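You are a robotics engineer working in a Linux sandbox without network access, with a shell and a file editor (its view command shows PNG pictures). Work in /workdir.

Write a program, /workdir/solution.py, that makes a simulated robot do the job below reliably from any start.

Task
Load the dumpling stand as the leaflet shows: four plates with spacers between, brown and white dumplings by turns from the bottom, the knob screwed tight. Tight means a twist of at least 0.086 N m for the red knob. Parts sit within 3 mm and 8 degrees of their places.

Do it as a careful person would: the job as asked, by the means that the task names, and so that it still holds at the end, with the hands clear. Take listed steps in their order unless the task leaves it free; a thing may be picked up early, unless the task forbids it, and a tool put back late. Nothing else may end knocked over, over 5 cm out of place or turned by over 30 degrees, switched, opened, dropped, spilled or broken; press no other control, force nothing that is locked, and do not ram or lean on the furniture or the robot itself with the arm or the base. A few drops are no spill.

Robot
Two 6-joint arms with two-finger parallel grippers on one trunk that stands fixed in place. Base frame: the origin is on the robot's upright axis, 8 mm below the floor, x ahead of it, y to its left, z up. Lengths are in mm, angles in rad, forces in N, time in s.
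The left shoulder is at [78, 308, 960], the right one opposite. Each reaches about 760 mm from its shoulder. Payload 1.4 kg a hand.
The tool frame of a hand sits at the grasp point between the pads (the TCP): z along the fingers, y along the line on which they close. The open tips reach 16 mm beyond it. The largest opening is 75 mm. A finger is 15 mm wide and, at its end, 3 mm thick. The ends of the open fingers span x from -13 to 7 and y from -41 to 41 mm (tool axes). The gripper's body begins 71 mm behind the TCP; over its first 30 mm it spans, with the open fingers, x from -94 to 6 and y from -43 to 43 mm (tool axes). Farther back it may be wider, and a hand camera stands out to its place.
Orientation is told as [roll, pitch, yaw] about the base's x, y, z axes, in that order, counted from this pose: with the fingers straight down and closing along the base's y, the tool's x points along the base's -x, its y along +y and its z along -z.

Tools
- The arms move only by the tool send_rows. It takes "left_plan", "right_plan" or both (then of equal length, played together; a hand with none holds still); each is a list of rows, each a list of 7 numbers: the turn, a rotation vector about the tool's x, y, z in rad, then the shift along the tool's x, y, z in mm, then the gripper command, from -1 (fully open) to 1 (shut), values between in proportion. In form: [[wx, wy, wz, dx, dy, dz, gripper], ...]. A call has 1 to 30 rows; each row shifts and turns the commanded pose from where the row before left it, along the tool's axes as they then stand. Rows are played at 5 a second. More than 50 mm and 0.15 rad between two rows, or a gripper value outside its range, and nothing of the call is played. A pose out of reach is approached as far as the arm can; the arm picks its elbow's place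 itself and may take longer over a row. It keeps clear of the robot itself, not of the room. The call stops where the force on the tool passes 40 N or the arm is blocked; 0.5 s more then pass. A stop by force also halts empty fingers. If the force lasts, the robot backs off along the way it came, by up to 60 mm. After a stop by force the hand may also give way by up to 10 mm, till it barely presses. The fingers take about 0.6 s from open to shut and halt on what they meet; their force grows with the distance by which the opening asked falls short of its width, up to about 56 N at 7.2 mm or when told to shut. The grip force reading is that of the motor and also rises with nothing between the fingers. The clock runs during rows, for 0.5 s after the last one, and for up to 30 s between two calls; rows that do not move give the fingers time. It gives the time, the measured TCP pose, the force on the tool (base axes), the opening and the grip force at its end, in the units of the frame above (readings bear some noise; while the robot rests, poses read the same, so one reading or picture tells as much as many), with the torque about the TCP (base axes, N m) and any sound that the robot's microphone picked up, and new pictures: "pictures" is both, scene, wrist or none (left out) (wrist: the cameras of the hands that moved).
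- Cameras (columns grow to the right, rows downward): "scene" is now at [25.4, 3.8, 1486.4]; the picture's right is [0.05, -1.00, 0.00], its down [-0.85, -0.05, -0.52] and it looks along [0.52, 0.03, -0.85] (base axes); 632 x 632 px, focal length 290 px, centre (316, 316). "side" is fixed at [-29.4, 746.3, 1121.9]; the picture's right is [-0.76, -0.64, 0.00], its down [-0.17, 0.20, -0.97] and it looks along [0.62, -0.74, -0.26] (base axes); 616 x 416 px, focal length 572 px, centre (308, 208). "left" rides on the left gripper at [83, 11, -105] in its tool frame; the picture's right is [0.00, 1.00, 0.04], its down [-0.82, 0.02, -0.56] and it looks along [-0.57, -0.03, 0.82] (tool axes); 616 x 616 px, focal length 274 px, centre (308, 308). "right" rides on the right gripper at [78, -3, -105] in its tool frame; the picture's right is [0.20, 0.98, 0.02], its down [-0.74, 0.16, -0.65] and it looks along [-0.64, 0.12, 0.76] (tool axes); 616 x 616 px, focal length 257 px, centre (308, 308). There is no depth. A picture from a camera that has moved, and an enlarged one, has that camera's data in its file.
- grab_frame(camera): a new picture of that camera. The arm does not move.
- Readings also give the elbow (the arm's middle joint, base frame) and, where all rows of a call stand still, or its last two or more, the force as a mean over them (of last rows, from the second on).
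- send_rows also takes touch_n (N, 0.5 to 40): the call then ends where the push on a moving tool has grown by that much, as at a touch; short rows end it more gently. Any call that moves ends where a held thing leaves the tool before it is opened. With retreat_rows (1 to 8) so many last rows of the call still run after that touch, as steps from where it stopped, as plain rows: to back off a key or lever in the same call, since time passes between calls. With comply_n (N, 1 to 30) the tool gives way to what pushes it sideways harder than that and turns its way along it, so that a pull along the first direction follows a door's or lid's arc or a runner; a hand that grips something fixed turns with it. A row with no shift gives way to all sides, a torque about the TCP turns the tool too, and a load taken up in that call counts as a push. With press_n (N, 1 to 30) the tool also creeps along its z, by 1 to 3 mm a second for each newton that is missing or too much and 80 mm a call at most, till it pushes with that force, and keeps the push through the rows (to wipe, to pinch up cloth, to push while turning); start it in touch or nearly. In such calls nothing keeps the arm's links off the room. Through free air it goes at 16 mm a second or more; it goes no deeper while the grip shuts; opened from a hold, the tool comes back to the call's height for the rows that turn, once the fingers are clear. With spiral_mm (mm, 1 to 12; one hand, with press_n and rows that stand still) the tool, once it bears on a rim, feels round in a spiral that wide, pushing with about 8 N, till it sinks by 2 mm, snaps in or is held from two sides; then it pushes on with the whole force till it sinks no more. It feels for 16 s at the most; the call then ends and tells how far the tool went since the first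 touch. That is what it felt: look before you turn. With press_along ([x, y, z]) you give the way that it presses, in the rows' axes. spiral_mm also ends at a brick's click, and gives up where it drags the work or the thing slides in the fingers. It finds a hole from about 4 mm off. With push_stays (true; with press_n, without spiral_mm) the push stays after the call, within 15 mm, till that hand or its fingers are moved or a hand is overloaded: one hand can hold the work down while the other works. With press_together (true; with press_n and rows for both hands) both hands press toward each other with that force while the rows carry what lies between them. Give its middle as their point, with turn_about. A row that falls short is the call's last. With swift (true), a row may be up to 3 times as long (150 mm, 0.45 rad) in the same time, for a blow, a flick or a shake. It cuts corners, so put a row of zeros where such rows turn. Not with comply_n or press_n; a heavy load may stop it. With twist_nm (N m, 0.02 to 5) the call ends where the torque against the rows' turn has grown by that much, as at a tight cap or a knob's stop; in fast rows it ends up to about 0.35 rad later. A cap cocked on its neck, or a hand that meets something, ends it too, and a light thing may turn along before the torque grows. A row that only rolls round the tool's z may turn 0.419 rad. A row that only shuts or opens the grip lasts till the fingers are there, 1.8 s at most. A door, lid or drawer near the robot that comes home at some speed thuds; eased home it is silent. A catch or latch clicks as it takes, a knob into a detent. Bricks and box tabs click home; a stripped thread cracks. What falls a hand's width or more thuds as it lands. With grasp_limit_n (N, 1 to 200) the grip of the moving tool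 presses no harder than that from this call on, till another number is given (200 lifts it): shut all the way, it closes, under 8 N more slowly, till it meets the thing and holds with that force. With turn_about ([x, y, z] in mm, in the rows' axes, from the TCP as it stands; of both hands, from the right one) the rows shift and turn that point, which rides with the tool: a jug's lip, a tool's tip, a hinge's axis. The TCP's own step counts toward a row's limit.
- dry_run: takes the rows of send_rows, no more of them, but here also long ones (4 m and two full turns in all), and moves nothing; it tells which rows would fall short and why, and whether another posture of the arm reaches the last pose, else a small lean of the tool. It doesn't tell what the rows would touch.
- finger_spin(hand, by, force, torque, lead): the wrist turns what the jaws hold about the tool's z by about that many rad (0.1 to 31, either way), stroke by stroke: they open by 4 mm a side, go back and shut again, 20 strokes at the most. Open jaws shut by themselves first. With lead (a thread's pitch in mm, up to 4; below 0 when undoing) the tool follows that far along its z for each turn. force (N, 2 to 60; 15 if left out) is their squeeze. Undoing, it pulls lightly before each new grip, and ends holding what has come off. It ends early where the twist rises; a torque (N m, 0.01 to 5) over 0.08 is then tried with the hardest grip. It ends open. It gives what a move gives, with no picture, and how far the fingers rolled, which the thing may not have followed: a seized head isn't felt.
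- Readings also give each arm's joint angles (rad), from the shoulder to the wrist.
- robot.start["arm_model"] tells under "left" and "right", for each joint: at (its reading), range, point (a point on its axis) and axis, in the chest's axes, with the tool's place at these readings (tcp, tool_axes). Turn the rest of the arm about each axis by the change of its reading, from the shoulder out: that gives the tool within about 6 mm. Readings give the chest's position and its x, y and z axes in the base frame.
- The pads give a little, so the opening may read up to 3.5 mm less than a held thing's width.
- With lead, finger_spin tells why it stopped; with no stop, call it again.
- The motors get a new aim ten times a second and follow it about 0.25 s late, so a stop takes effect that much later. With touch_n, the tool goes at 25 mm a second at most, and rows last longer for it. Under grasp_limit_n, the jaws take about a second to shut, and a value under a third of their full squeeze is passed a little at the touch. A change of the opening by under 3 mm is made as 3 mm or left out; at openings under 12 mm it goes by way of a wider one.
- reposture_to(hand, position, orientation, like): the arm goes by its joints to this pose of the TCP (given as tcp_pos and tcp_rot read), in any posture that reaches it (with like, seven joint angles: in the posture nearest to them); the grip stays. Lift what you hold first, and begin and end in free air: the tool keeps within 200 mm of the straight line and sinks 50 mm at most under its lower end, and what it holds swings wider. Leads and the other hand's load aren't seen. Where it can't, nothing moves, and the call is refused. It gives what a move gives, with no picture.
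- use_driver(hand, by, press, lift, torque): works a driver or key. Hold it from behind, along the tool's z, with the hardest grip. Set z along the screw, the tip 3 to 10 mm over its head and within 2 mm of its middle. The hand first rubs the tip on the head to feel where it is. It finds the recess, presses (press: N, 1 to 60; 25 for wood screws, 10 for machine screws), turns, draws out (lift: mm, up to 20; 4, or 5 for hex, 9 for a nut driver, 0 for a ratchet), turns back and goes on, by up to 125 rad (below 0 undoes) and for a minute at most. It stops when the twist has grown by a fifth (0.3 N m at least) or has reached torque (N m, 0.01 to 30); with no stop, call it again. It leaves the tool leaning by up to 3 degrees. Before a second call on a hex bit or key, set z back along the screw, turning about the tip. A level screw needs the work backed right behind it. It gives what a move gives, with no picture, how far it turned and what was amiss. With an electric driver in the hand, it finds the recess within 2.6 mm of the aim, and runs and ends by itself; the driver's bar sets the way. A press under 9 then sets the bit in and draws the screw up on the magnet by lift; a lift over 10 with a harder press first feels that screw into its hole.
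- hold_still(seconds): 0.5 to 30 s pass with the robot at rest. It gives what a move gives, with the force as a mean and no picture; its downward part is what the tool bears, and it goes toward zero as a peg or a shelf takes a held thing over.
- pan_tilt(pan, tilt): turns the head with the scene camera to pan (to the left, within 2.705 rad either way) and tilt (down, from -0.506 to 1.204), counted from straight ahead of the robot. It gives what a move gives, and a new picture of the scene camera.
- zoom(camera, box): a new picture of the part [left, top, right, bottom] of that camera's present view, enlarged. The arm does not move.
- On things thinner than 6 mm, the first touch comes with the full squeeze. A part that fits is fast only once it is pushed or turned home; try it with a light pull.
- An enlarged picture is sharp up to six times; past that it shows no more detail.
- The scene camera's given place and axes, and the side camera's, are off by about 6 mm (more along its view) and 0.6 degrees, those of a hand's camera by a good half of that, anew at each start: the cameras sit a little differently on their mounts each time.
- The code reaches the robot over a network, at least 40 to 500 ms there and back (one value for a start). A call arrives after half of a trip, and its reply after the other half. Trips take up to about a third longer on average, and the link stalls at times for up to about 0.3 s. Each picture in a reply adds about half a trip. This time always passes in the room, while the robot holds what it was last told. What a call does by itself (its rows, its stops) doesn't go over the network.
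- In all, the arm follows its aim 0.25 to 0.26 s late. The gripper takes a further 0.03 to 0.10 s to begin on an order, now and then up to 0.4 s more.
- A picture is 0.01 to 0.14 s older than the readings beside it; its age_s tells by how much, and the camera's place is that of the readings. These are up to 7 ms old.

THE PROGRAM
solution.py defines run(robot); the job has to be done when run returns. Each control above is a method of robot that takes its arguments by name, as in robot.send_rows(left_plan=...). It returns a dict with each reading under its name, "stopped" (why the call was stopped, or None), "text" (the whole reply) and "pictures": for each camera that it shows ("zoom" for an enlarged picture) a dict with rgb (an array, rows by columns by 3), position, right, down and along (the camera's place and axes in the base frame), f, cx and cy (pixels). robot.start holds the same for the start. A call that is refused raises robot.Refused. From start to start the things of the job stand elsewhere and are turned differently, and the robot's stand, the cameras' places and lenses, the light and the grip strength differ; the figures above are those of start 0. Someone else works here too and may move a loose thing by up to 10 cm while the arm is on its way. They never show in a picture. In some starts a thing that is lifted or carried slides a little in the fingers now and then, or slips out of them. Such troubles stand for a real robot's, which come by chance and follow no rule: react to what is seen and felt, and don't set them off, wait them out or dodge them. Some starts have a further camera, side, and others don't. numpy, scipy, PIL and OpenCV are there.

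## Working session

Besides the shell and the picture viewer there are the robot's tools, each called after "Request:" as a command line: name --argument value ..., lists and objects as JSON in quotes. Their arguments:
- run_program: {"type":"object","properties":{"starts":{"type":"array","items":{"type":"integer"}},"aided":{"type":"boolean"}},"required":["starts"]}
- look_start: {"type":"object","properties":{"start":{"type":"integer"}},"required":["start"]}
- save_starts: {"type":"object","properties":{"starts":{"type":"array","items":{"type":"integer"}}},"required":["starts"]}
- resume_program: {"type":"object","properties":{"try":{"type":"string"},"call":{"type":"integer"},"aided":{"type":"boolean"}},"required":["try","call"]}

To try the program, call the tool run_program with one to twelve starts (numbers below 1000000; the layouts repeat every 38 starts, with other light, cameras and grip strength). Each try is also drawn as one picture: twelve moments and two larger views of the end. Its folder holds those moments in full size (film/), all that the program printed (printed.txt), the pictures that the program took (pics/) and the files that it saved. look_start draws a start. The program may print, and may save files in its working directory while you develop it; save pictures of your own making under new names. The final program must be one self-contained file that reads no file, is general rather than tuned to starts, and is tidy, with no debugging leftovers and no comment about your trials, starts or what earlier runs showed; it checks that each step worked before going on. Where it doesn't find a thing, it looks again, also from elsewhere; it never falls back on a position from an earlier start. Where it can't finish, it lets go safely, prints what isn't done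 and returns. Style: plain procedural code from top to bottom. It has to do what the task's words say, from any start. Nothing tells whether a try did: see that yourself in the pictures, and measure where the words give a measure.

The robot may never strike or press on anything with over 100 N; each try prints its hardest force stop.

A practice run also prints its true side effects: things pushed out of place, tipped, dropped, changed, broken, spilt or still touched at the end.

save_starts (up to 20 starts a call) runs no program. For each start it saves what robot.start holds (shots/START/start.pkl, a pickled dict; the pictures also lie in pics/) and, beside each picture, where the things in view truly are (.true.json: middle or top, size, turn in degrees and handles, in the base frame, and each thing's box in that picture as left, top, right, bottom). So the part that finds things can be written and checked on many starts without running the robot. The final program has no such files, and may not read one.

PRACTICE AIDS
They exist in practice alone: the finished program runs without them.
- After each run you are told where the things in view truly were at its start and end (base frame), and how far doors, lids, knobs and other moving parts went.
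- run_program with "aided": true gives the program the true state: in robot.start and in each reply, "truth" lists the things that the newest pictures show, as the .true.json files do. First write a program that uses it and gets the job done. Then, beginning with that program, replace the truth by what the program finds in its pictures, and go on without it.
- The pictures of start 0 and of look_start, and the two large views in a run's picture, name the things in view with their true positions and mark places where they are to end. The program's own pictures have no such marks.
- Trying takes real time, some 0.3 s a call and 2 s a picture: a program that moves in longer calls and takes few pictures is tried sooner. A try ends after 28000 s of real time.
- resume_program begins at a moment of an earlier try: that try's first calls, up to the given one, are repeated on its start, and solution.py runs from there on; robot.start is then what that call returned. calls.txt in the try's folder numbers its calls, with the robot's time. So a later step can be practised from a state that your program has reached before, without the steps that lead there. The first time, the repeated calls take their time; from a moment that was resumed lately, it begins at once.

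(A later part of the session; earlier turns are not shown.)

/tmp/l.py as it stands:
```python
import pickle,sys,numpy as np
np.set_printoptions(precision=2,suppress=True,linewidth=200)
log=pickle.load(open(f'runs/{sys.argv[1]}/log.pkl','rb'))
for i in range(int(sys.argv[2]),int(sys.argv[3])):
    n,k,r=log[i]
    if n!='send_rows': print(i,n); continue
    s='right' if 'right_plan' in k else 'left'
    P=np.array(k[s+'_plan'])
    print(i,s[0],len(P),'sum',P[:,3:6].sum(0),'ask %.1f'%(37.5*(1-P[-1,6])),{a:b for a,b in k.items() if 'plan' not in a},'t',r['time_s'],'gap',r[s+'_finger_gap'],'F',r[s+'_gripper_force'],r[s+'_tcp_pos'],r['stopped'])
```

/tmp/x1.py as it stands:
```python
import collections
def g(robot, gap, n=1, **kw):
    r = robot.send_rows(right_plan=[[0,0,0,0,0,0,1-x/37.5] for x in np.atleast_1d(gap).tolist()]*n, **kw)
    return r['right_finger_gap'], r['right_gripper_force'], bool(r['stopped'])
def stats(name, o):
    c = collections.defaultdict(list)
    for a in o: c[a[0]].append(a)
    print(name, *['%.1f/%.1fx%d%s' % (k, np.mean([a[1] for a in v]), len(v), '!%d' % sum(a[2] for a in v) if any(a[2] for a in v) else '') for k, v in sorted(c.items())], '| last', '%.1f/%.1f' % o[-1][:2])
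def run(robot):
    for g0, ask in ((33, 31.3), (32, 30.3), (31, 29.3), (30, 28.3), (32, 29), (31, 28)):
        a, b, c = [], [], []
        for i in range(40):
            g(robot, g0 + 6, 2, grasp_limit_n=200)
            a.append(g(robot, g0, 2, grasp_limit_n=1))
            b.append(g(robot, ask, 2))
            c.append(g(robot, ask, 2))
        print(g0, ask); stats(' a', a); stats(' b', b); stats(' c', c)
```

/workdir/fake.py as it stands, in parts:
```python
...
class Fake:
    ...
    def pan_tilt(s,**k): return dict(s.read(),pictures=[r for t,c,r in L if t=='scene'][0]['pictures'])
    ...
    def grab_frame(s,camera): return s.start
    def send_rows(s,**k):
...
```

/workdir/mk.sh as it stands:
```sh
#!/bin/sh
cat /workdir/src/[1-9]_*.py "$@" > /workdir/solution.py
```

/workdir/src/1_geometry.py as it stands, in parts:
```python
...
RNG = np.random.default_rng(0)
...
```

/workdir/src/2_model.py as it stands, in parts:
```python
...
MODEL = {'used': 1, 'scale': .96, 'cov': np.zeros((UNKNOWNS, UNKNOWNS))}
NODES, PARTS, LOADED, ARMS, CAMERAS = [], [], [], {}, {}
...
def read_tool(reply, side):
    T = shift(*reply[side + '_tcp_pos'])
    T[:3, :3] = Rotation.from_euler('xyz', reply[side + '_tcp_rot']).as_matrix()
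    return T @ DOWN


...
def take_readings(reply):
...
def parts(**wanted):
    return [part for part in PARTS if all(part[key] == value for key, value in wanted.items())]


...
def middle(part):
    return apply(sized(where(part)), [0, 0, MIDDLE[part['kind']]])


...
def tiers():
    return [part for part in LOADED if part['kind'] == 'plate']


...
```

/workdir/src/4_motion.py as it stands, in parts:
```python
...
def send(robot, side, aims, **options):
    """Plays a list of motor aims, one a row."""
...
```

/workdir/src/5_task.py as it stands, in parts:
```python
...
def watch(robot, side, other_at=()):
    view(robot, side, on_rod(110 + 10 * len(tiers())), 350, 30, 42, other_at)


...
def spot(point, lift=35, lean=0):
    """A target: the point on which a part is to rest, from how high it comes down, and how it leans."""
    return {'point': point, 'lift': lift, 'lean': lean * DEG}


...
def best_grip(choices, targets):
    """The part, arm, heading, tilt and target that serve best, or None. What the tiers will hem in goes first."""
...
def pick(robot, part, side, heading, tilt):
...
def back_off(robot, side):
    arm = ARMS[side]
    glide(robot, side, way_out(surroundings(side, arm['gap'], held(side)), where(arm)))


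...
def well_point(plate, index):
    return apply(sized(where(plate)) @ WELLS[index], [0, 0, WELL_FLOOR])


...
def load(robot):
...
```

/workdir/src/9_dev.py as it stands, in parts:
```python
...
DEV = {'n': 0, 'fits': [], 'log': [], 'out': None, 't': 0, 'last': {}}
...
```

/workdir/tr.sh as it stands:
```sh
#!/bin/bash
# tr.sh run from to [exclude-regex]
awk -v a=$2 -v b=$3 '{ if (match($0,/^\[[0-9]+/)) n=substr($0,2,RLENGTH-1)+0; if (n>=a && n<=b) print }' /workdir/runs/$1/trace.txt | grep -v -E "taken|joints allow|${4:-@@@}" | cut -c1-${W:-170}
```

```bash
cd /workdir && python3 - <<'E'
import pickle,glob,numpy as np
log=pickle.load(open('runs/019_start11/log.pkl','rb'))
seen=set()
for n,k,r in log:
    if n not in seen: seen.add(n); print(n,[x for x in r.keys()], repr(r['text'][:200]))
for d in sorted(glob.glob('runs/019_*')):
    log=pickle.load(open(d+'/log.pkl','rb'))
    dt=[b[2]['time_s']-a[2]['time_s']-.2*len(list(b[1].values())[0])-.5 for a,b in zip(log,log[1:]) if a[0]==b[0]=='send_rows']
    print(d,np.percentile(dt,[5,25,50]).round(2))
E
```

```text
start ['stopped', 'text', 'time_s', 'left_tcp_pos', 'left_tcp_rot', 'left_ft_force', 'left_moment', 'left_finger_gap', 'left_gripper_force', 'left_joint angles', 'left_elbow', 'right_tcp_pos', 'right_tcp_rot', 'right_ft_force', 'right_moment', 'right_finger_gap', 'right_gripper_force', 'right_joint angles', 'right_elbow', 'chest position', 'chest axes', 'head pan, tilt', 'truth', 'pictures', 'arm_model'] 'time_s: 0.0\nleft_tcp_pos: [304.9, 383.1, 969.3]\nleft_tcp_rot: [0.005, 0.011, 0.002]\nleft_ft_force: [0.4, 0.3, -0.4]\nleft_moment: [0.01, 0.02, -0.03]\nleft_finger_gap: 74.9\nleft_gripper_force: 0.0\nleft_'
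pan_tilt ['stopped', 'text', 'time_s', 'left_tcp_pos', 'left_tcp_rot', 'left_ft_force', 'left_moment', 'left_finger_gap', 'left_gripper_force', 'left_joint angles', 'left_elbow', 'right_tcp_pos', 'right_tcp_rot', 'right_ft_force', 'right_moment', 'right_finger_gap', 'right_gripper_force', 'right_joint angles', 'right_elbow', 'chest position', 'chest axes', 'head pan, tilt', 'truth', 'pictures'] 'time_s: 1.2\nleft_tcp_pos: [304.9, 383.0, 969.2]\nleft_tcp_rot: [0.005, 0.011, 0.002]\nleft_ft_force: [0.5, 0.1, -0.2]\nleft_moment: [0.0, -0.01, -0.03]\nleft_finger_gap: 74.9\nleft_gripper_force: 0.0\nleft_'
send_rows ['stopped', 'text', 'time_s', 'left_tcp_pos', 'left_tcp_rot', 'left_ft_force', 'left_moment', 'left_finger_gap', 'left_gripper_force', 'left_joint angles', 'left_elbow', 'right_tcp_pos', 'right_tcp_rot', 'right_ft_force', 'right_moment', 'right_finger_gap', 'right_gripper_force', 'right_joint angles', 'right_elbow', "left joints allow a turn about the tool's z of", 'chest position', 'chest axes', 'head pan, tilt', 'truth', 'pictures'] 'time_s: 4.5\nleft_tcp_pos: [228.9, 470.0, 1032.4]\nleft_tcp_rot: [0.004, -0.269, 0.696]\nleft_ft_force: [0.6, 0.1, -1.3]\nleft_moment: [0.02, 0.01, -0.01]\nleft_finger_gap: 74.9\nleft_gripper_force: 0.1\nlef'
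zoom ['stopped', 'text', '3.42 times; it has an f, cx and cy of its own', 'truth', 'pictures'] '3.42 times; it has an f, cx and cy of its own'
grab_frame ['stopped', 'text', 'taken', 'truth', 'pictures'] 'taken'
runs/019_start10 [0.1 0.2 0.2]
runs/019_start11 [0.2 0.2 0.3]
runs/019_start12 [0.1 0.2 0.2]
runs/019_start14 [0.2 0.3 0.3]
runs/019_start16 [0.1 0.1 0.1]
runs/019_start18 [-0.   0.1  0.1]
runs/019_start19 [0.2 0.3 0.3]
runs/019_start2 [0.2 0.2 0.2]
runs/019_start3 [0.1 0.1 0.1]
runs/019_start6 [0.2 0.3 0.3]
runs/019_start7 [0.1 0.1 0.1]
runs/019_start8 [0.2 0.3 0.3]
```

```bash
cd /workdir && ls runs/019_start11/c00*.pkl | head; cat > /tmp/h.py <<'E'
import collections
RESUME='/workdir/runs/019_start11/c0063.pkl'
class Done(Exception): pass
CUR = {}
def grasp(robot, side, kind):
    w = 33 * MODEL['scale']
    def g(gap, n=1, **kw):
        r = take_readings(robot.send_rows(**{side + '_plan': [[0,0,0,0,0,0,1-x/37.5] for x in np.atleast_1d(gap).tolist()]*n}, **kw))
        return r[side + '_finger_gap'], r[side + '_gripper_force'], bool(r['stopped'])
    send(robot, side, [ARMS[side]['q'] + ARMS[side]['sag']])
    o = []; rest = []
    for i in range(N):
        o.append(CUR['f'](g, w))
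        g(w + 10 + RNG.uniform(0, 3), 2, grasp_limit_n=200)
        rest.append(o[-1][0] + o[-1][1] / .85)
        if i > 5 and np.median(rest[-5:]) < max(np.median(rest[:3]), w) - 1.5: break
    c = collections.defaultdict(list)
    for a in o[:len(o) - 3 * (len(o) < N)]: c[round(a[0] - w)].append(a)
    print(CUR['name'], 'n', len(o), *['%d/%.1fx%d%s' % (k, np.mean([a[1] for a in v]), len(v), '!%d' % sum(a[2] for a in v) if any(a[2] for a in v) else '') for k, v in sorted(c.items())], '| rest %.1f %.1f' % (np.median(rest[:3]) - w, np.median(rest[-5:]) - w))
    ARMS[side]['aim'] = read_tool(DEV['last'], side) if any(a[2] for a in o) else ARMS[side]['aim']
    raise Done
def load(robot):
    todo = parts(kind='dumpling', state='loose')
    MODEL['troubles'] = 2
    for CUR['name'], CUR['f'] in VARIANTS.items():
        watch(robot, 'right')
        grip = best_grip(todo, [spot(well_point(tiers()[-1], tiers()[-1].get('next', 0)))]) or best_grip(todo, [spot(middle(todo[0]) + [0, 0, 100])])
        todo = [p for p in todo if p is not grip[0]]
        try: pick(robot, *grip[:4])
        except Done: pass
        back_off(robot, grip[1])
E
cat /tmp/h.py > /tmp/x1.py; cat >> /tmp/x1.py <<'E'
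N = 120
VARIANTS = {
 'shut1.5': lambda g, w: g(0, 11, grasp_limit_n=1.5),
 'shut1': lambda g, w: g(0, 11, grasp_limit_n=1),
 'w-6 L1': lambda g, w: g(w - 6, 11, grasp_limit_n=1),
 'w-4.5 L1': lambda g, w: g(w - 4.5, 11, grasp_limit_n=1),
 'w-3 L1': lambda g, w: g(w - 3, 11, grasp_limit_n=1),
 'w-3 L4': lambda g, w: g(w - 3, 11, grasp_limit_n=4),
 'w-2 L9': lambda g, w: g(w - 2, 11, grasp_limit_n=9),
 'w-2 L25': lambda g, w: g(w - 2, 11, grasp_limit_n=25),
 'near shut1': lambda g, w: (g(w + 2, 5, grasp_limit_n=200), g(0, 8, grasp_limit_n=1))[1],
}
E
./mk.sh /tmp/x1.py; W=150 ./tr.sh 019_start11 55 66 "drive"
```

```text
runs/019_start11/c0001.pkl
runs/019_start11/c0006.pkl
runs/019_start11/c0026.pkl
runs/019_start11/c0063.pkl
runs/019_start11/c0073.pkl
runs/019_start11/c0091.pkl
[55 123s] TRUTH steamer plate (538.0, -97.0, 823.0, 1, 116.0)
[56 126s] TRUTH steamer plate (538.0, -97.0, 797.0, 2, 116.0)
[57 128s] TRUTH steamer plate (538.0, -97.0, 772.0, 1, 116.0)
[57 128s] NOTE lowered 1.15
[59 131s] TRUTH steamer plate (539.0, -97.0, 771.0, 0, 116.0)
[62 138s] look left inspect<thread s=0.947 10 
[63 138s] look right inspect<thread s=0.947 4 pl2:0.54/1
[63 138s] NOTE placed True [0.03 0.01] 0.23 0.13
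[63 138s] STEP 1 dumpling brown []
[63 138s] PLAN 30.00 br8 [ 355. -412.  760.] right [-41.  45.] [508. -81. 763.] 0.00
[65 146s] look right behold<pick s=0.947 8 
```

Request:
resume_program --try "019_start11" --call 63

```text
start 11: the program ran to its end; ended at 2440 s after 1093 calls; force stops 0; side effects: stand dumpling broken; stand dumpling broken; stand dumpling broken; stand dumpling broken; picture: runs/024_start11/film.png
truly, at the start (base frame, mm): stand foot middle [539.0, -97.0, 836.0], turned -98.0 degrees; steamer plate middle [543.0, 88.0, 754.0], turned 48.0 degrees; brown dumpling middle [479.0, -413.0, 765.0], turned -31.0 degrees; brown dumpling middle [418.0, -396.0, 765.0], turned -117.0 degrees; brown dumpling middle [356.0, -407.0, 765.0], turned 65.0 degrees; black spacer middle [380.0, -20.0, 753.0], turned 141.0 degrees; steamer plate middle [548.0, 253.0, 754.0], turned -119.0 degrees; white dumpling middle [513.0, -299.0, 765.0], turned 121.0 degrees; white dumpling middle [443.0, -295.0, 765.0], turned 36.0 degrees; white dumpling middle [363.0, -272.0, 765.0], turned 89.0 degrees; black spacer middle [370.0, -67.0, 753.0], turned 131.0 degrees; steamer plate middle [395.0, 99.0, 754.0], turned 104.0 degrees; brown dumpling middle [494.0, -369.0, 765.0], turned -155.0 degrees; brown dumpling middle [439.0, -349.0, 765.0], turned -138.0 degrees; brown dumpling middle [384.0, -335.0, 765.0], turned 64.0 degrees; black spacer middle [372.0, -120.0, 753.0], turned -107.0 degrees
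truly, at the end (base frame, mm): stand foot middle [539.0, -97.0, 836.0], turned -98.0 degrees; steamer plate middle [543.0, 88.0, 754.0], turned 48.0 degrees; brown dumpling middle [482.0, -419.0, 765.0], turned -35.0 degrees; brown dumpling middle [430.0, -394.0, 765.0], turned -118.0 degrees; brown dumpling middle [356.0, -407.0, 765.0], turned 65.0 degrees; black spacer middle [380.0, -20.0, 753.0], turned 141.0 degrees; steamer plate middle [548.0, 253.0, 754.0], turned -119.0 degrees; white dumpling middle [513.0, -300.0, 765.0], turned 121.0 degrees; white dumpling middle [444.0, -295.0, 765.0], turned 34.0 degrees; white dumpling middle [364.0, -273.0, 765.0], turned 89.0 degrees; black spacer middle [370.0, -67.0, 753.0], turned 131.0 degrees; steamer plate middle [539.0, -97.0, 771.0], turned 116.0 degrees; brown dumpling middle [495.0, -369.0, 765.0], turned -155.0 degrees; brown dumpling middle [440.0, -351.0, 765.0], turned -127.0 degrees; brown dumpling middle [384.0, -334.0, 765.0], turned 65.0 degrees; black spacer middle [372.0, -120.0, 753.0], turned -107.0 degrees
shut1.5 n 10 -6/6.0x1 -4/4.0x3 -3/2.8x1 -1/1.2x1 0/1.2x1 | rest 1.7 -0.2
shut1 n 120 -5/5.4x2 -4/3.4x35 -3/2.4x4 -2/1.3x18 -1/1.0x55 0/0.8x6 | rest 1.0 0.2
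w-6 L1 n 95 -4/3.3x12 -3/2.7x5 -2/1.2x5 -1/1.1x34 0/0.9x28 1/0.9x8 | rest 1.1 -0.6
w-4.5 L1 n 17 -5/6.2x1!1 -4/4.1x3 -3/2.1x2 -2/2.1x2 -1/1.7x3 0/1.3x1 1/0.9x2 | rest 1.8 -0.0
w-3 L1 n 7 -3/1.7x1!1 -1/1.2x3 | rest 0.5 -2.9
w-3 L4 n 14 -4/4.2x7!7 -3/3.2x4!3 | rest 1.1 -2.7
w-2 L9 n 83 -4/2.7x20!20 -3/2.2x36!34 -2/1.6x24!15 | rest 0.2 -1.6
w-2 L25 n 97 -4/5.9x1!1 -3/2.6x31!31 -2/2.3x62!57 | rest 0.6 -2.0
near shut1 n 32 -10/19.0x1 -4/3.5x2 -3/3.8x1 -2/1.2x12 -1/0.8x13 | rest 0.3 -3.3
```

```bash
cd /workdir && python3 - <<'E'
import pickle,glob,numpy as np
log=pickle.load(open('runs/019_start11/log.pkl','rb'))
for i in (65,140,220):
    for t in log[i][2]['truth']:
        if 'dump' in t['name'] and t['centre'][0]<365 and t['centre'][1]<-390: print(i,t)
E
ls runs/024_start11 | grep -v "^o0\|^c0" ; grep PLAN runs/024_start11/trace.txt
```

```text
65 {'name': 'brown dumpling', 'centre': [356.0, -407.0, 765.0], 'size': [34.0, 33.0, 35.0], 'yaw': 65.0, 'tilt': 0, 'foot_top_z': [747.0, 782.0]}
140 {'name': 'brown dumpling', 'centre': [356.0, -410.0, 765.0], 'size': [34.0, 33.0, 35.0], 'yaw': 68.0, 'tilt': 0, 'foot_top_z': [747.0, 782.0]}
220 {'name': 'brown dumpling', 'centre': [356.0, -410.0, 765.0], 'size': [34.0, 33.0, 35.0], 'yaw': 68.0, 'tilt': 0, 'foot_top_z': [747.0, 782.0]}
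calls.txt
film
film.png
log.pkl
o1047.jpg
o1050.jpg
pics
printed.txt
solution.py
trace.txt
[63 139s] PLAN 7.67 wh13 [ 393. -205.  761.] left [-67.  55.] [573. -86. 763.] 0.00
[93 210s] PLAN 0.61 wh12 [ 472. -231.  761.] left [-62.  50.] [573. -86. 763.] 0.00
[344 834s] PLAN -5.60 wh11 [ 522. -227.  761.] left [-39.  50.] [573. -86. 763.] 0.00
[547 1329s] PLAN -4.85 wh15 [ 363. -277.  761.] left [-42.  55.] [573. -86. 763.] 0.00
[593 1433s] PLAN -21.79 wh14 [ 442. -301.  761.] left [-38.  55.] [573. -86. 763.] 0.00
[615 1482s] PLAN -25.43 br10 [ 383. -340.  761.] left [-53.  55.] [573. -86. 763.] 0.00
[660 1560s] PLAN -inf
[660 1560s] PLAN 30.85 br7 [ 417. -401.  760.] right [24. 40.] [ 494. -375.  860.] 0.00
[836 1874s] PLAN -inf
[836 1874s] PLAN 31.56 br6 [ 479. -419.  759.] right [-76.  40.] [ 494. -375.  860.] 0.00
[1045 2215s] PLAN -inf
[1045 2215s] PLAN 34.28 br9 [ 439. -355.  760.] right [22. 40.] [ 494. -375.  859.] 0.00
```

```bash
cd /workdir && cat > /tmp/q.py <<'E'
import pickle,sys
log=pickle.load(open(f'runs/{sys.argv[1]}/log.pkl','rb'))
for a,b in zip(sys.argv[2::2],sys.argv[3::2]):
    o=[]
    for n,k,r in log[int(a):int(b)]:
        if n=='send_rows' and k.get('grasp_limit_n',200)<100:
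            s='right' if 'right_plan' in k else 'left'
            o.append('%.1f/%.1f'%(r[s+'_finger_gap'],r[s+'_gripper_force']))
    print(a,*o[:8],'...',*o[8:][-22:])
E
python3 /tmp/q.py 024_start11 63 93 344 547 547 593 593 615 615 660 660 836 836 1045
```

```text
63 30.0/1.3 30.0/1.3 27.7/3.2 30.0/1.8 30.0/1.1 26.4/5.6 30.4/1.0 29.7/1.4 ... 31.0/0.8 31.0/1.2 30.4/0.4 29.4/1.1 29.7/1.5 30.0/1.3 27.7/3.4
344 30.0/0.8 31.4/0.3 29.7/1.7 27.4/3.5 29.7/1.2 30.7/0.7 30.0/1.0 31.4/1.0 ... 31.4/1.3 27.7/4.9 32.0/0.9 30.4/1.9 29.7/2.1 32.0/0.8 30.4/1.9 29.7/2.1 26.1/6.2 28.4/2.0 30.7/1.4 27.1/3.9 28.7/2.2 27.4/3.6 28.7/1.8 29.0/2.6 28.7/2.2 30.0/1.0 30.4/1.5 30.4/1.2 28.7/1.7 27.7/0.0
547 27.1/1.1 27.1/0.5 28.7/3.1 27.4/5.1 27.7/4.0 27.7/4.3 27.4/4.2 28.1/3.9 ... 27.1/4.9 27.7/3.7 27.7/3.5 28.4/3.2 28.1/2.7 27.4/0.9
593 27.4/1.0 27.4/0.4 29.7/1.6 28.1/2.9 29.7/1.5 27.7/2.7 29.4/1.5 ...
615 27.7/3.2 28.7/1.7 28.7/1.7 28.4/2.2 28.4/2.5 27.7/3.1 27.7/2.9 28.1/2.8 ... 28.1/2.5 29.7/0.7 29.4/1.6 28.4/1.8 27.7/2.7 27.7/2.4 28.7/2.1 28.1/2.7 28.1/2.9 28.1/2.0 27.7/2.7 29.4/1.5 27.7/3.0 29.4/1.9
660 28.4/2.5 27.7/2.7 27.7/2.2 28.1/2.7 29.7/1.3 28.4/1.7 27.7/2.6 29.4/2.2 ... 29.0/2.3 29.0/2.2 29.4/2.7 28.1/3.3 29.0/2.3 29.4/2.2 28.7/3.0 28.7/2.7 29.4/3.3 29.7/2.5 29.0/2.2 29.4/2.6 29.7/2.5 28.7/2.6 29.4/2.1 29.0/2.8 29.0/2.9 29.0/2.8 28.1/3.6 29.4/2.6 29.0/2.7 29.7/2.5
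836 29.0/2.7 29.0/1.8 29.0/2.6 29.0/2.6 28.7/2.3 29.0/3.5 28.4/2.9 29.0/2.9 ... 29.4/2.3 27.4/5.9 29.0/0.3 28.1/0.7 29.0/0.1 28.4/3.8 30.7/0.8 30.0/1.4 30.0/0.8 29.4/0.9 29.4/1.3 27.1/3.4 30.4/0.0 30.4/0.8 29.7/1.0 30.0/1.2 29.0/1.5 29.4/1.3 29.7/0.7 29.7/0.9 30.0/1.4 30.0/0.8
```

```bash
cd /workdir && python3 /tmp/q.py 024_start11 0 30 281 484 484 530 530 552 552 597 597 773 773 982 982 1093
```

```text
0 27.7/4.8 27.4/4.7 30.0/1.2 31.0/1.2 28.7/2.8 25.7/6.0 27.4/2.6 25.7/5.7 ... 27.4/2.5 29.7/1.2
281 31.0/1.5 31.4/0.9 28.7/3.1 31.0/1.1 31.0/1.1 28.1/3.1 31.0/0.8 31.4/0.8 ... 30.0/1.2 31.0/0.7 30.4/0.9 30.4/1.0 30.4/0.8 29.7/1.0 32.0/0.3 32.0/0.7 31.4/0.9 31.4/1.0 31.7/1.0 31.7/1.6 30.0/1.7 32.0/0.9 31.4/1.4 32.3/0.6 32.3/0.9 31.7/0.8 30.0/1.3 30.0/0.6 26.1/0.1 23.1/0.0
484 31.4/1.3 27.7/4.9 32.0/0.9 30.4/1.9 29.7/2.1 32.0/0.8 30.4/1.9 29.7/2.1 ... 26.1/6.2 28.4/2.0 30.7/1.4 27.1/3.9 28.7/2.2 27.4/3.6 28.7/1.8 29.0/2.6 28.7/2.2
530 30.0/1.0 30.4/1.5 30.4/1.2 28.7/1.7 27.7/0.0 27.1/1.1 27.1/0.5 ...
552 28.7/3.1 27.4/5.1 27.7/4.0 27.7/4.3 27.4/4.2 28.1/3.9 27.1/4.9 27.7/3.7 ... 27.7/3.5 28.4/3.2 28.1/2.7 27.4/0.9 27.4/1.0 27.4/0.4
597 29.7/1.6 28.1/2.9 29.7/1.5 27.7/2.7 29.4/1.5 27.7/3.2 28.7/1.7 28.7/1.7 ... 29.7/1.7 28.4/1.5 28.4/2.4 27.7/2.4 28.7/2.0 29.4/1.2 29.4/1.8 28.4/1.8 29.4/1.8 28.4/1.6 28.4/2.2 28.4/2.1 29.4/1.7 28.4/1.8 28.4/2.6 28.4/2.4 29.4/1.5 27.7/2.5 27.4/2.0 29.4/1.0 28.4/0.6 28.4/0.4
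773 29.7/1.9 29.0/2.4 29.4/2.2 29.0/2.3 29.0/2.2 29.4/2.7 28.1/3.3 29.0/2.3 ... 28.7/2.8 28.7/2.0 29.0/2.6 29.0/2.5 29.0/2.1 28.4/2.5 28.1/3.3 29.0/1.8 29.4/1.9 28.4/2.4 29.4/2.0 29.4/2.1 29.4/1.7 29.0/2.0 28.7/2.0 29.0/1.8 29.4/1.7 29.4/2.3 27.4/5.9 29.0/0.3 28.1/0.7 29.0/0.1
982 28.4/3.8 30.7/0.8 30.0/1.4 30.0/0.8 29.4/0.9 29.4/1.3 27.1/3.4 30.4/0.0 ... 30.0/1.2 29.0/1.5 29.4/1.3 29.7/0.7 29.7/0.9 30.0/1.4 30.0/0.8 30.4/0.9 29.4/0.9 29.7/1.5 27.4/3.5 30.4/1.1 29.7/1.6 30.0/0.6 30.0/0.9 29.4/1.2 30.4/0.3 29.7/1.7 21.4/19.0 22.1/5.0 24.4/1.2 23.1/3.2
```

```bash
cd /workdir; python3 /tmp/l.py 019_start18 108 114; cat > /tmp/x1.py <<'E'
def run(robot):
    r = robot.hold_still(seconds=.5); print('hold', r['time_s'])
    r = robot.hold_still(seconds=.5); print('hold', r['time_s'])
    d = robot.dry_run(left_plan=[[0,0,0,0,0,1,-1]]); print(list(d), d['text'][:200])
    for i in range(3):
        r = robot.pan_tilt(pan=0, tilt=1); print('pan', r['time_s'])
    for i in range(3):
        try:
            r = robot.reposture_to(hand='left', position=r['left_tcp_pos'], orientation=r['left_tcp_rot']); print('repo', r['time_s'])
        except Exception as e: print(e)
    r = robot.hold_still(seconds=.5); print('hold', r['time_s'])
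    t = time.time()
    for i in range(10): p = robot.grab_frame(camera='right')['pictures']['right']
    print(time.time() - t, list(p), p.get('age_s'))
    r = robot.hold_still(seconds=.5); print('hold', r['time_s'])
E
./mk.sh /tmp/x1.py
```

```text
108 grab_frame
109 r 2 sum [ 8.38 -6.37  0.73] ask 46.9 {} t 186.2 gap 47.0 F 0.1 [495.6, -274.9, 779.6] None
110 r 2 sum [-5.12 -2.1  -1.51] ask 46.9 {} t 187.2 gap 47.0 F 0.1 [495.9, -276.2, 779.1] None
111 r 1 sum [ 0.01  1.6  -0.07] ask 46.9 {} t 188.0 gap 47.0 F 0.0 [496.0, -275.9, 779.2] None
112 r 3 sum [0. 0. 0.] ask 30.9 {'grasp_limit_n': 1.5} t 190.4 gap 29.7 F 4.2 [495.9, -275.8, 779.2] stopped in row 3 (right hand): the held thing left the tool; the commanded pose is now the measured one
113 r 1 sum [-0.9  -0.12 -0.02] ask 30.9 {} t 191.2 gap 29.7 F 4.2 [496.0, -275.9, 779.2] None
```

Request:
resume_program --try "019_start18" --call 111

```text
start 18: the program ran to its end; ended at 199 s after 21 calls; force stops 0; side effects: none; picture: runs/025_start18/film.png
truly, at the start (base frame, mm): stand foot middle [604.0, -78.0, 852.0], turned -176.0 degrees; steamer plate middle [627.0, 82.0, 767.0], turned 83.0 degrees; brown dumpling middle [447.0, -222.0, 778.0], turned 144.0 degrees; brown dumpling middle [495.0, -213.0, 778.0], turned -31.0 degrees; brown dumpling middle [566.0, -217.0, 778.0], turned -164.0 degrees; black spacer middle [456.0, -9.0, 766.0], turned 34.0 degrees; steamer plate middle [646.0, 251.0, 767.0], turned -147.0 degrees; white dumpling middle [457.0, -341.0, 778.0], turned 67.0 degrees; white dumpling middle [520.0, -331.0, 778.0], turned 11.0 degrees; white dumpling middle [569.0, -331.0, 778.0], turned -67.0 degrees; black spacer middle [469.0, -78.0, 766.0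], turned -165.0 degrees; steamer plate middle [469.0, 109.0, 767.0], turned 124.0 degrees; brown dumpling middle [423.0, -279.0, 778.0], turned 100.0 degrees; brown dumpling middle [497.0, -276.0, 778.0], turned -137.0 degrees; brown dumpling middle [572.0, -279.0, 778.0], turned -158.0 degrees; black spacer middle [470.0, -117.0, 766.0], turned 158.0 degrees
truly, at the end (base frame, mm): stand foot middle [589.0, -64.0, 852.0], turned -170.0 degrees; steamer plate middle [627.0, 82.0, 767.0], turned 83.0 degrees; brown dumpling middle [447.0, -222.0, 778.0], turned 144.0 degrees; brown dumpling middle [495.0, -213.0, 778.0], turned -31.0 degrees; brown dumpling middle [566.0, -217.0, 778.0], turned -164.0 degrees; black spacer middle [456.0, -9.0, 766.0], turned 34.0 degrees; steamer plate middle [646.0, 251.0, 767.0], turned -147.0 degrees; white dumpling middle [457.0, -341.0, 778.0], turned 67.0 degrees; white dumpling middle [520.0, -331.0, 778.0], turned 11.0 degrees; white dumpling middle [569.0, -331.0, 778.0], turned -67.0 degrees; black spacer middle [469.0, -78.0, 766.0], turned -165.0 degrees; steamer plate middle [589.0, -64.0, 785.0], turned 114.0 degrees; brown dumpling middle [423.0, -279.0, 778.0], turned 100.0 degrees; brown dumpling middle [497.0, -276.0, 778.0], turned -137.0 degrees; brown dumpling middle [572.0, -279.0, 778.0], turned -158.0 degrees; black spacer middle [470.0, -117.0, 766.0], turned 158.0 degrees
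hold 189.1
hold 190.1
['stopped', 'text', 'every row is in reach', 'pictures'] every row is in reach
pan 191.3
pan 192.4
pan 193.5
repo 194.3
repo 195.1
repo 195.9
hold 196.9
4.9935901165008545 ['position', 'right', 'down', 'along', 'f', 'cx', 'cy', 'age_s', 'rgb'] 0.023
hold 199.1
```

```bash
cd /workdir && ls runs/025_start18/pics | head -5; f=$(ls runs/025_start18/pics/*right*.png | head -1); cp $f pics/m.png
```

```text
138_scene.json
138_scene.png
139_scene.json
139_scene.png
140_scene.json
```

View /workdir/pics/m.png

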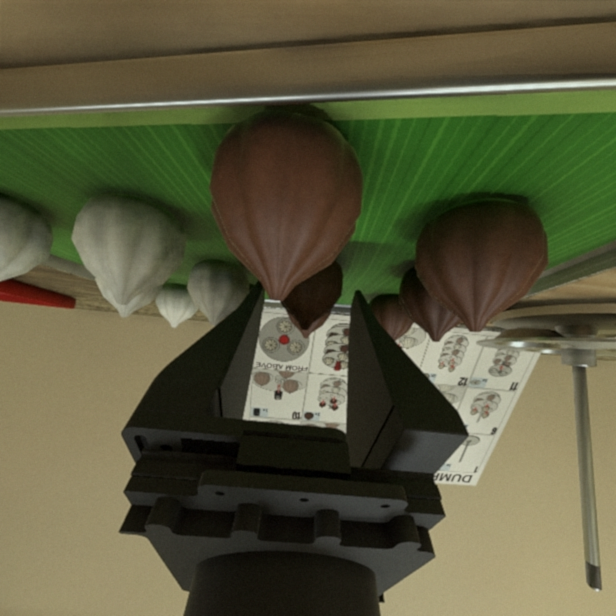

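```bash
cd /workdir && cat > /tmp/f0.py <<'E'
def edge(robot):
    g = robot.grab_frame(camera='right')['pictures']['right']['rgb'][395:425, 60:215].astype(float).mean(2)
    return np.clip((g - 45) / (100 - 45), 0, 1).sum(1).mean()
def g(robot, gap, n=1, quick=False, **kw):
    rows = [[0,0,0,0,0,0,1-x/37.5] for x in np.atleast_1d(gap).tolist()]*n
    if quick:
        FLIP[0] *= -1
        kw['left_plan'] = [[0,0,0,0,0,FLIP[0],-1]] * len(rows)
    r = robot.send_rows(right_plan=rows, **kw)
    return r['right_finger_gap'], r['right_gripper_force'], bool(r['stopped']), r['time_s']
FLIP = [1]
def run(robot):
    cal = [(g(robot, a, 3, grasp_limit_n=200)[0], edge(robot)) for a in (56, 50, 44, 38)]
    k = np.polyfit([c[1] for c in cal], [c[0] for c in cal], 1)
    out = open('film.txt', 'w')
    for name, f, n in VARIANTS:
        for i in range(n):
            t = g(robot, 53 + 3 * RNG.uniform(), 3, grasp_limit_n=200)[3]
            a = f(robot)
            s = [np.polyval(k, edge(robot)) for j in range(18)]
            r = robot.hold_still(seconds=.5)
            print(name, '%.1f %.1f%s |' % (a[3] - t, a[0], '!' * a[2]), *['%.1f' % x for x in s], '| %.1f/%.1f' % (r['right_finger_gap'], r['right_gripper_force']), file=out, flush=True)
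E
cat /tmp/f0.py > /tmp/x1.py; cat >> /tmp/x1.py <<'E'
VARIANTS = [('L25', lambda r: g(r, 31, 1, True, grasp_limit_n=25), 10), ('sh1', lambda r: g(r, 0, 1, True, grasp_limit_n=1), 20), ('L1', lambda r: g(r, 30, 1, True, grasp_limit_n=1), 15)]
E
./mk.sh /tmp/x1.py
```

```text
(no output)
```

Request:
resume_program --try "019_start18" --call 111

```text
start 18: the program ran to its end; ended at 449 s after 953 calls; force stops 0; side effects: stand dumpling is still touched; picture: runs/026_start18/film.png
truly, at the start (base frame, mm): stand foot middle [604.0, -78.0, 852.0], turned -176.0 degrees; steamer plate middle [627.0, 82.0, 767.0], turned 83.0 degrees; brown dumpling middle [447.0, -222.0, 778.0], turned 144.0 degrees; brown dumpling middle [495.0, -213.0, 778.0], turned -31.0 degrees; brown dumpling middle [566.0, -217.0, 778.0], turned -164.0 degrees; black spacer middle [456.0, -9.0, 766.0], turned 34.0 degrees; steamer plate middle [646.0, 251.0, 767.0], turned -147.0 degrees; white dumpling middle [457.0, -341.0, 778.0], turned 67.0 degrees; white dumpling middle [520.0, -331.0, 778.0], turned 11.0 degrees; white dumpling middle [569.0, -331.0, 778.0], turned -67.0 degrees; black spacer middle [469.0, -78.0, 766.0], turned -165.0 degrees; steamer plate middle [469.0, 109.0, 767.0], turned 124.0 degrees; brown dumpling middle [423.0, -279.0, 778.0], turned 100.0 degrees; brown dumpling middle [497.0, -276.0, 778.0], turned -137.0 degrees; brown dumpling middle [572.0, -279.0, 778.0], turned -158.0 degrees; black spacer middle [470.0, -117.0, 766.0], turned 158.0 degrees
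truly, at the end (base frame, mm): stand foot middle [589.0, -64.0, 852.0], turned -170.0 degrees; steamer plate middle [627.0, 82.0, 767.0], turned 83.0 degrees; brown dumpling middle [447.0, -222.0, 778.0], turned 144.0 degrees; brown dumpling middle [495.0, -213.0, 778.0], turned -31.0 degrees; brown dumpling middle [566.0, -217.0, 778.0], turned -164.0 degrees; black spacer middle [456.0, -9.0, 766.0], turned 34.0 degrees; steamer plate middle [646.0, 251.0, 767.0], turned -147.0 degrees; white dumpling middle [457.0, -341.0, 778.0], turned 67.0 degrees; white dumpling middle [520.0, -331.0, 778.0], turned 11.0 degrees; white dumpling middle [569.0, -331.0, 778.0], turned -67.0 degrees; black spacer middle [469.0, -78.0, 766.0], turned -165.0 degrees; steamer plate middle [589.0, -64.0, 785.0], turned 114.0 degrees; brown dumpling middle [423.0, -279.0, 778.0], turned 100.0 degrees; brown dumpling middle [497.0, -275.0, 778.0], turned -137.0 degrees; brown dumpling middle [572.0, -279.0, 778.0], turned -158.0 degrees; black spacer middle [470.0, -117.0, 766.0], turned 158.0 degrees
```

```bash
cd /workdir && cat runs/026_start18/film.txt
```

```text
L25 1.3 34.7 | 34.7 33.1 31.8 30.9 30.6 30.5 30.6 30.6 30.7 30.6 30.5 30.5 30.7 30.7 30.6 30.6 30.8 30.6 | 30.2/3.3
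L25 1.2 34.2 | 33.6 32.1 31.1 30.7 30.6 30.6 30.6 30.6 30.6 30.6 30.6 30.6 30.6 30.7 30.5 30.7 30.6 30.6 | 30.2/3.4
L25 1.2 33.6 | 33.1 32.0 31.5 31.5 31.4 31.4 31.5 31.4 31.4 31.4 31.4 31.5 31.4 31.4 31.5 31.5 31.4 31.4 | 31.1/2.5
L25 0.8 41.2 | 41.2 37.3 37.2 34.3 33.4 32.0 31.4 31.1 31.1 31.2 31.0 31.1 31.1 31.1 31.1 31.1 31.1 31.1 | 30.8/2.5
L25 1.2 35.0 | 34.7 33.3 31.9 30.8 30.2 30.1 30.1 30.2 30.1 30.3 30.1 30.2 30.2 30.2 30.2 30.1 30.1 30.1 | 29.7/4.3
L25 1.3 34.2 | 34.1 32.7 31.5 30.9 30.7 30.6 30.7 30.7 30.7 30.7 30.7 30.6 30.7 30.6 30.7 30.6 30.7 30.6 | 30.5/3.3
L25 1.3 34.2 | 33.9 32.6 31.3 30.7 30.6 30.5 30.7 30.6 30.6 30.6 30.7 30.7 30.6 30.6 30.6 30.6 30.6 30.6 | 30.2/3.6
L25 1.3 34.4 | 34.0 32.7 32.0 31.2 30.6 30.6 30.7 30.6 30.6 30.6 30.6 30.6 30.7 30.7 30.6 30.7 30.6 30.7 | 30.2/3.8
L25 1.2 33.6 | 33.4 32.2 31.2 30.6 30.6 30.7 30.6 30.6 30.6 30.7 30.6 30.7 30.7 30.7 30.8 30.7 30.7 30.7 | 30.2/3.4
L25 0.8 43.4 | 39.6 39.5 35.7 35.0 33.2 32.0 30.7 30.4 30.4 30.4 30.4 30.4 30.4 30.3 30.3 30.4 30.3 30.3 | 30.0/3.8
sh1 1.3 38.9 | 37.7 36.1 35.1 34.4 33.8 33.5 33.4 33.3 33.4 33.4 33.4 33.5 33.3 33.4 33.3 33.4 33.4 33.4 | 33.3/1.0
sh1 1.3 38.1 | 35.6 35.4 35.4 34.3 33.4 32.9 32.8 32.8 32.8 32.8 32.8 32.7 32.8 32.7 32.7 32.8 32.8 32.7 | 32.5/1.3
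sh1 1.3 40.6 | 40.5 37.6 36.1 34.9 34.9 34.7 34.8 34.8 34.7 32.3 33.2 31.8 30.5 30.2 30.1 30.2 30.2 30.2 | 30.0/3.7
sh1 1.2 37.0 | 37.0 35.1 34.3 34.3 34.2 34.2 34.3 34.2 34.2 34.2 34.2 34.2 34.1 34.3 34.2 34.2 34.2 34.2 | 33.9/0.7
sh1 1.2 40.0 | 40.1 37.1 35.5 34.8 34.4 34.3 34.4 34.3 34.4 34.3 34.3 34.2 34.3 34.3 32.6 32.6 31.7 30.2 | 29.4/5.2
sh1 1.3 37.5 | 37.5 35.2 34.9 34.6 34.7 33.1 31.9 31.6 30.8 30.4 30.4 30.3 30.3 30.4 30.3 30.3 30.3 30.3 | 30.0/4.4
sh1 1.3 40.9 | 41.0 38.1 36.0 35.3 35.3 35.3 33.8 32.6 32.0 31.6 31.7 31.6 31.8 31.7 31.7 31.7 31.7 31.7 | 31.4/2.5
sh1 1.2 38.4 | 38.5 35.7 34.9 33.7 33.3 33.0 32.9 32.9 33.0 32.9 33.0 32.9 33.1 33.0 33.0 33.0 33.0 33.0 | 32.8/1.1
sh1 0.8 44.8 | 44.7 41.8 39.8 38.9 36.0 35.8 34.4 33.7 33.3 33.2 33.2 33.2 33.2 33.1 33.1 33.1 33.1 33.2 | 32.8/0.9
sh1 1.3 38.9 | 39.1 36.1 35.0 34.2 33.6 33.4 33.4 33.4 33.4 33.3 33.3 33.4 33.4 33.4 33.3 33.3 33.4 33.4 | 33.0/1.2
sh1 0.8 44.2 | 41.2 41.3 38.3 36.3 35.6 35.4 34.4 33.4 32.9 32.7 32.8 32.8 32.8 32.8 32.9 32.9 32.8 32.8 | 32.5/1.7
sh1 0.8 44.5 | 41.8 41.5 38.8 38.6 35.8 35.7 34.1 33.4 33.0 33.1 33.0 33.1 33.0 33.1 33.0 33.1 33.0 33.0 | 32.8/1.3
sh1 1.2 38.9 | 38.8 36.0 36.0 34.4 33.4 33.4 33.2 33.2 33.2 33.2 33.2 33.2 33.2 33.2 33.2 33.2 33.2 33.2 | 33.0/1.6
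sh1 1.3 38.9 | 39.0 36.1 36.2 34.3 33.5 33.4 33.4 33.3 33.4 33.4 33.4 33.3 33.4 33.4 33.4 33.4 33.4 33.4 | 33.3/1.2
sh1 1.3 38.6 | 36.4 36.3 34.7 34.2 33.7 33.7 33.6 33.6 33.7 33.6 33.6 33.6 33.7 33.6 33.6 33.6 33.6 33.6 | 33.3/0.8
sh1 1.3 38.4 | 35.7 35.6 35.0 33.4 33.0 33.0 33.0 33.0 32.8 32.9 32.9 32.9 32.9 33.0 33.0 32.9 32.9 32.9 | 32.8/1.7
sh1 0.8 46.2 | 43.7 43.7 40.8 40.7 37.7 35.6 35.2 35.0 34.9 35.0 33.6 32.3 31.6 31.5 31.5 31.4 31.5 31.5 | 31.1/2.9
sh1 0.8 46.2 | 46.3 46.2 43.3 40.4 40.3 37.3 37.3 35.1 34.7 34.6 34.6 34.5 34.4 33.9 32.0 31.3 31.1 31.2 | 30.8/3.4
sh1 1.2 38.9 | 38.9 35.9 35.1 33.4 33.3 33.3 33.2 33.2 33.2 33.2 33.2 33.3 33.3 33.2 33.2 33.2 33.2 33.2 | 33.0/1.3
sh1 1.3 38.9 | 39.1 36.2 36.1 34.5 33.7 33.5 33.4 33.4 33.5 33.3 33.4 33.4 33.5 33.5 33.4 33.5 33.4 33.4 | 33.3/1.0
L1 0.8 46.2 | 46.3 43.3 41.0 40.2 37.3 37.4 35.1 34.6 34.6 34.5 34.5 34.5 34.2 32.1 31.4 31.1 31.1 31.1 | 30.8/3.7
L1 0.8 43.7 | 43.7 43.8 40.9 40.8 37.9 35.5 35.2 35.1 35.1 35.1 33.5 32.3 31.7 31.7 31.5 31.6 31.6 31.7 | 31.4/2.6
L1 1.3 38.4 | 35.7 35.6 35.6 34.6 33.3 32.9 32.8 32.8 32.8 32.9 32.9 32.9 32.9 32.9 32.9 32.9 32.9 32.9 | 32.5/1.2
L1 0.8 45.6 | 45.6 42.6 42.6 39.7 36.9 36.8 34.9 34.4 34.0 33.9 33.9 33.9 34.0 34.1 34.0 33.9 33.9 34.0 | 33.9/0.9
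L1 1.3 39.8 | 39.9 37.0 36.9 34.8 34.3 34.2 34.1 34.0 34.0 34.1 34.0 34.1 34.1 34.1 34.1 34.1 34.1 34.0 | 33.9/1.2
L1 0.8 44.0 | 43.9 41.1 41.0 38.0 38.0 35.3 35.3 35.1 35.1 34.0 32.6 32.0 31.8 31.7 31.7 31.7 31.7 31.7 | 31.4/2.7
L1 0.8 45.4 | 45.5 42.4 42.4 39.5 39.5 36.5 36.5 34.6 34.0 33.8 33.7 33.7 33.7 33.7 33.7 33.8 33.7 33.7 | 33.6/1.0
L1 1.3 39.5 | 39.5 36.6 36.8 34.7 34.3 33.9 33.8 33.9 34.0 33.9 33.9 34.0 33.9 33.8 33.9 33.9 33.9 33.9 | 33.6/0.9
L1 1.2 38.1 | 37.9 37.8 35.1 35.1 35.1 35.0 34.2 32.7 31.8 31.6 31.5 31.4 31.6 31.5 31.5 31.5 31.5 31.5 | 31.1/2.7
L1 0.8 45.4 | 42.5 42.3 39.4 39.4 36.4 36.4 34.3 33.9 33.8 33.6 33.7 33.6 33.6 33.7 33.6 33.7 33.7 33.7 | 33.3/0.7
L1 1.3 39.5 | 39.5 36.7 35.2 34.5 34.0 33.9 33.8 33.9 33.8 33.8 33.8 33.9 33.9 33.8 33.8 33.9 33.7 33.8 | 33.6/0.9
L1 1.2 35.8 | 35.8 35.8 34.2 33.3 33.0 33.1 33.0 33.1 33.1 33.1 33.1 33.1 33.0 33.1 33.1 33.1 33.1 33.1 | 32.8/1.4
L1 1.3 39.8 | 39.9 36.9 36.9 34.7 34.4 34.3 34.2 34.1 34.2 34.1 34.2 34.2 34.2 34.2 34.2 34.1 34.3 34.2 | 33.9/0.2
L1 1.3 36.1 | 36.2 36.2 34.4 33.9 33.4 33.4 33.4 33.4 33.4 33.5 33.5 33.4 33.4 33.4 33.4 33.4 33.5 33.4 | 33.3/1.5
L1 1.3 39.2 | 36.9 36.3 35.0 34.5 33.7 33.6 33.6 33.6 33.6 33.6 33.6 33.6 33.7 33.6 33.6 33.7 33.6 33.6 | 33.3/1.4
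```

```bash
cd /workdir && sed -i 's/np.median(rest\[-5:\]) < max(np.median(rest\[:3\]), w) - 1.5/np.median(rest[-3:]) < np.median(rest[-13:-3]) - 1.6/; s/o\[:len(o) - 3 \* (len(o) < N)\]/o/; s/grip = best_grip(todo, \[spot(well_point(tiers()\[-1\], tiers()\[-1\].get(.next., 0)))\]) or best_grip/grip = best_grip/' /tmp/h.py && grep -n "best_grip\|median" /tmp/h.py | cut -c1-170; cat /tmp/h.py > /tmp/x1.py; cat >> /tmp/x1.py <<'E'
N = 100
VARIANTS = {
 'A 2.2+1.2': lambda g, w: g([w - 2.2] + [w - 1.] * 4, grasp_limit_n=200),
 'A 2.2+1.2 b': lambda g, w: g([w - 2.2] + [w - 1.] * 4, grasp_limit_n=200),
 'A 2.2+.8': lambda g, w: g([w - 2.2] + [w - 1.4] * 4, grasp_limit_n=200),
 'A L1 one step': lambda g, w: (g(w + 2.3, 2, grasp_limit_n=200), g(w - 1.5, 6, grasp_limit_n=1))[1],
 'A L25 grid': lambda g, w: (g(w + 3.8, 2, grasp_limit_n=200), g(w - 1.2, 6, grasp_limit_n=25))[1],
 'B': lambda g, w: (g([w - 2.2] + [w - 1.] * 4, grasp_limit_n=200), g(0, 5, grasp_limit_n=1))[1],
}
E
./mk.sh /tmp/x1.py
```

```text
16:        if i > 5 and np.median(rest[-3:]) < np.median(rest[-13:-3]) - 1.6: break
19:    print(CUR['name'], 'n', len(o), *['%d/%.1fx%d%s' % (k, np.mean([a[1] for a in v]), len(v), '!%d' % sum(a[2] for a in v) if any(a[2] for a in v) else '') for k, v i
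27:        grip = best_grip(todo, [spot(middle(todo[0]) + [0, 0, 100])])
```

Request:
resume_program --try "019_start11" --call 63

```text
start 11: the program ran to its end; ended at 1376 s after 785 calls; force stops 0; side effects: stand dumpling broken; stand dumpling broken; stand dumpling broken; stand dumpling broken; stand dumpling broken; stand dumpling broken; picture: runs/027_start11/film.png
truly, at the start (base frame, mm): stand foot middle [539.0, -97.0, 836.0], turned -98.0 degrees; steamer plate middle [543.0, 88.0, 754.0], turned 48.0 degrees; brown dumpling middle [479.0, -413.0, 765.0], turned -31.0 degrees; brown dumpling middle [418.0, -396.0, 765.0], turned -117.0 degrees; brown dumpling middle [356.0, -407.0, 765.0], turned 65.0 degrees; black spacer middle [380.0, -20.0, 753.0], turned 141.0 degrees; steamer plate middle [548.0, 253.0, 754.0], turned -119.0 degrees; white dumpling middle [513.0, -299.0, 765.0], turned 121.0 degrees; white dumpling middle [443.0, -295.0, 765.0], turned 36.0 degrees; white dumpling middle [363.0, -272.0, 765.0], turned 89.0 degrees; black spacer middle [370.0, -67.0, 753.0], turned 131.0 degrees; steamer plate middle [395.0, 99.0, 754.0], turned 104.0 degrees; brown dumpling middle [494.0, -369.0, 765.0], turned -155.0 degrees; brown dumpling middle [439.0, -349.0, 765.0], turned -138.0 degrees; brown dumpling middle [384.0, -335.0, 765.0], turned 64.0 degrees; black spacer middle [372.0, -120.0, 753.0], turned -107.0 degrees
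truly, at the end (base frame, mm): stand foot middle [539.0, -97.0, 836.0], turned -98.0 degrees; steamer plate middle [543.0, 88.0, 754.0], turned 48.0 degrees; brown dumpling middle [480.0, -413.0, 765.0], turned -31.0 degrees; brown dumpling middle [419.0, -395.0, 765.0], turned -125.0 degrees; brown dumpling middle [357.0, -409.0, 765.0], turned 68.0 degrees; black spacer middle [380.0, -20.0, 753.0], turned 141.0 degrees; steamer plate middle [548.0, 253.0, 754.0], turned -119.0 degrees; white dumpling middle [513.0, -299.0, 765.0], turned 121.0 degrees; white dumpling middle [445.0, -296.0, 765.0], turned 27.0 degrees; white dumpling middle [364.0, -272.0, 765.0], turned 89.0 degrees; black spacer middle [370.0, -67.0, 753.0], turned 131.0 degrees; steamer plate middle [539.0, -97.0, 771.0], turned 116.0 degrees; brown dumpling middle [495.0, -369.0, 765.0], turned -155.0 degrees; brown dumpling middle [439.0, -349.0, 765.0], turned -138.0 degrees; brown dumpling middle [386.0, -335.0, 765.0], turned 74.0 degrees; black spacer middle [372.0, -120.0, 753.0], turned -107.0 degrees
A 2.2+1.2 n 100 -2/0.1x97 -1/0.2x3 | rest 0.0 -2.1
A 2.2+1.2 b n 7 -2/1.2x6 -1/0.1x1 | rest 0.7 -1.7
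A 2.2+.8 n 56 -3/2.9x9 -2/2.2x46 -1/0.0x1 | rest 0.9 0.2
A L1 one step n 71 -3/1.9x1!1 -2/1.3x32!29 -1/1.1x31!8 0/1.1x7 | rest 0.3 -0.7
A L25 grid n 39 -2/2.0x21!20 -1/2.0x18!18 | rest 1.2 0.9
B n 24 -7/3.6x1 -5/1.1x1 -3/3.1x3 -2/2.5x19 | rest 0.7 0.5
```

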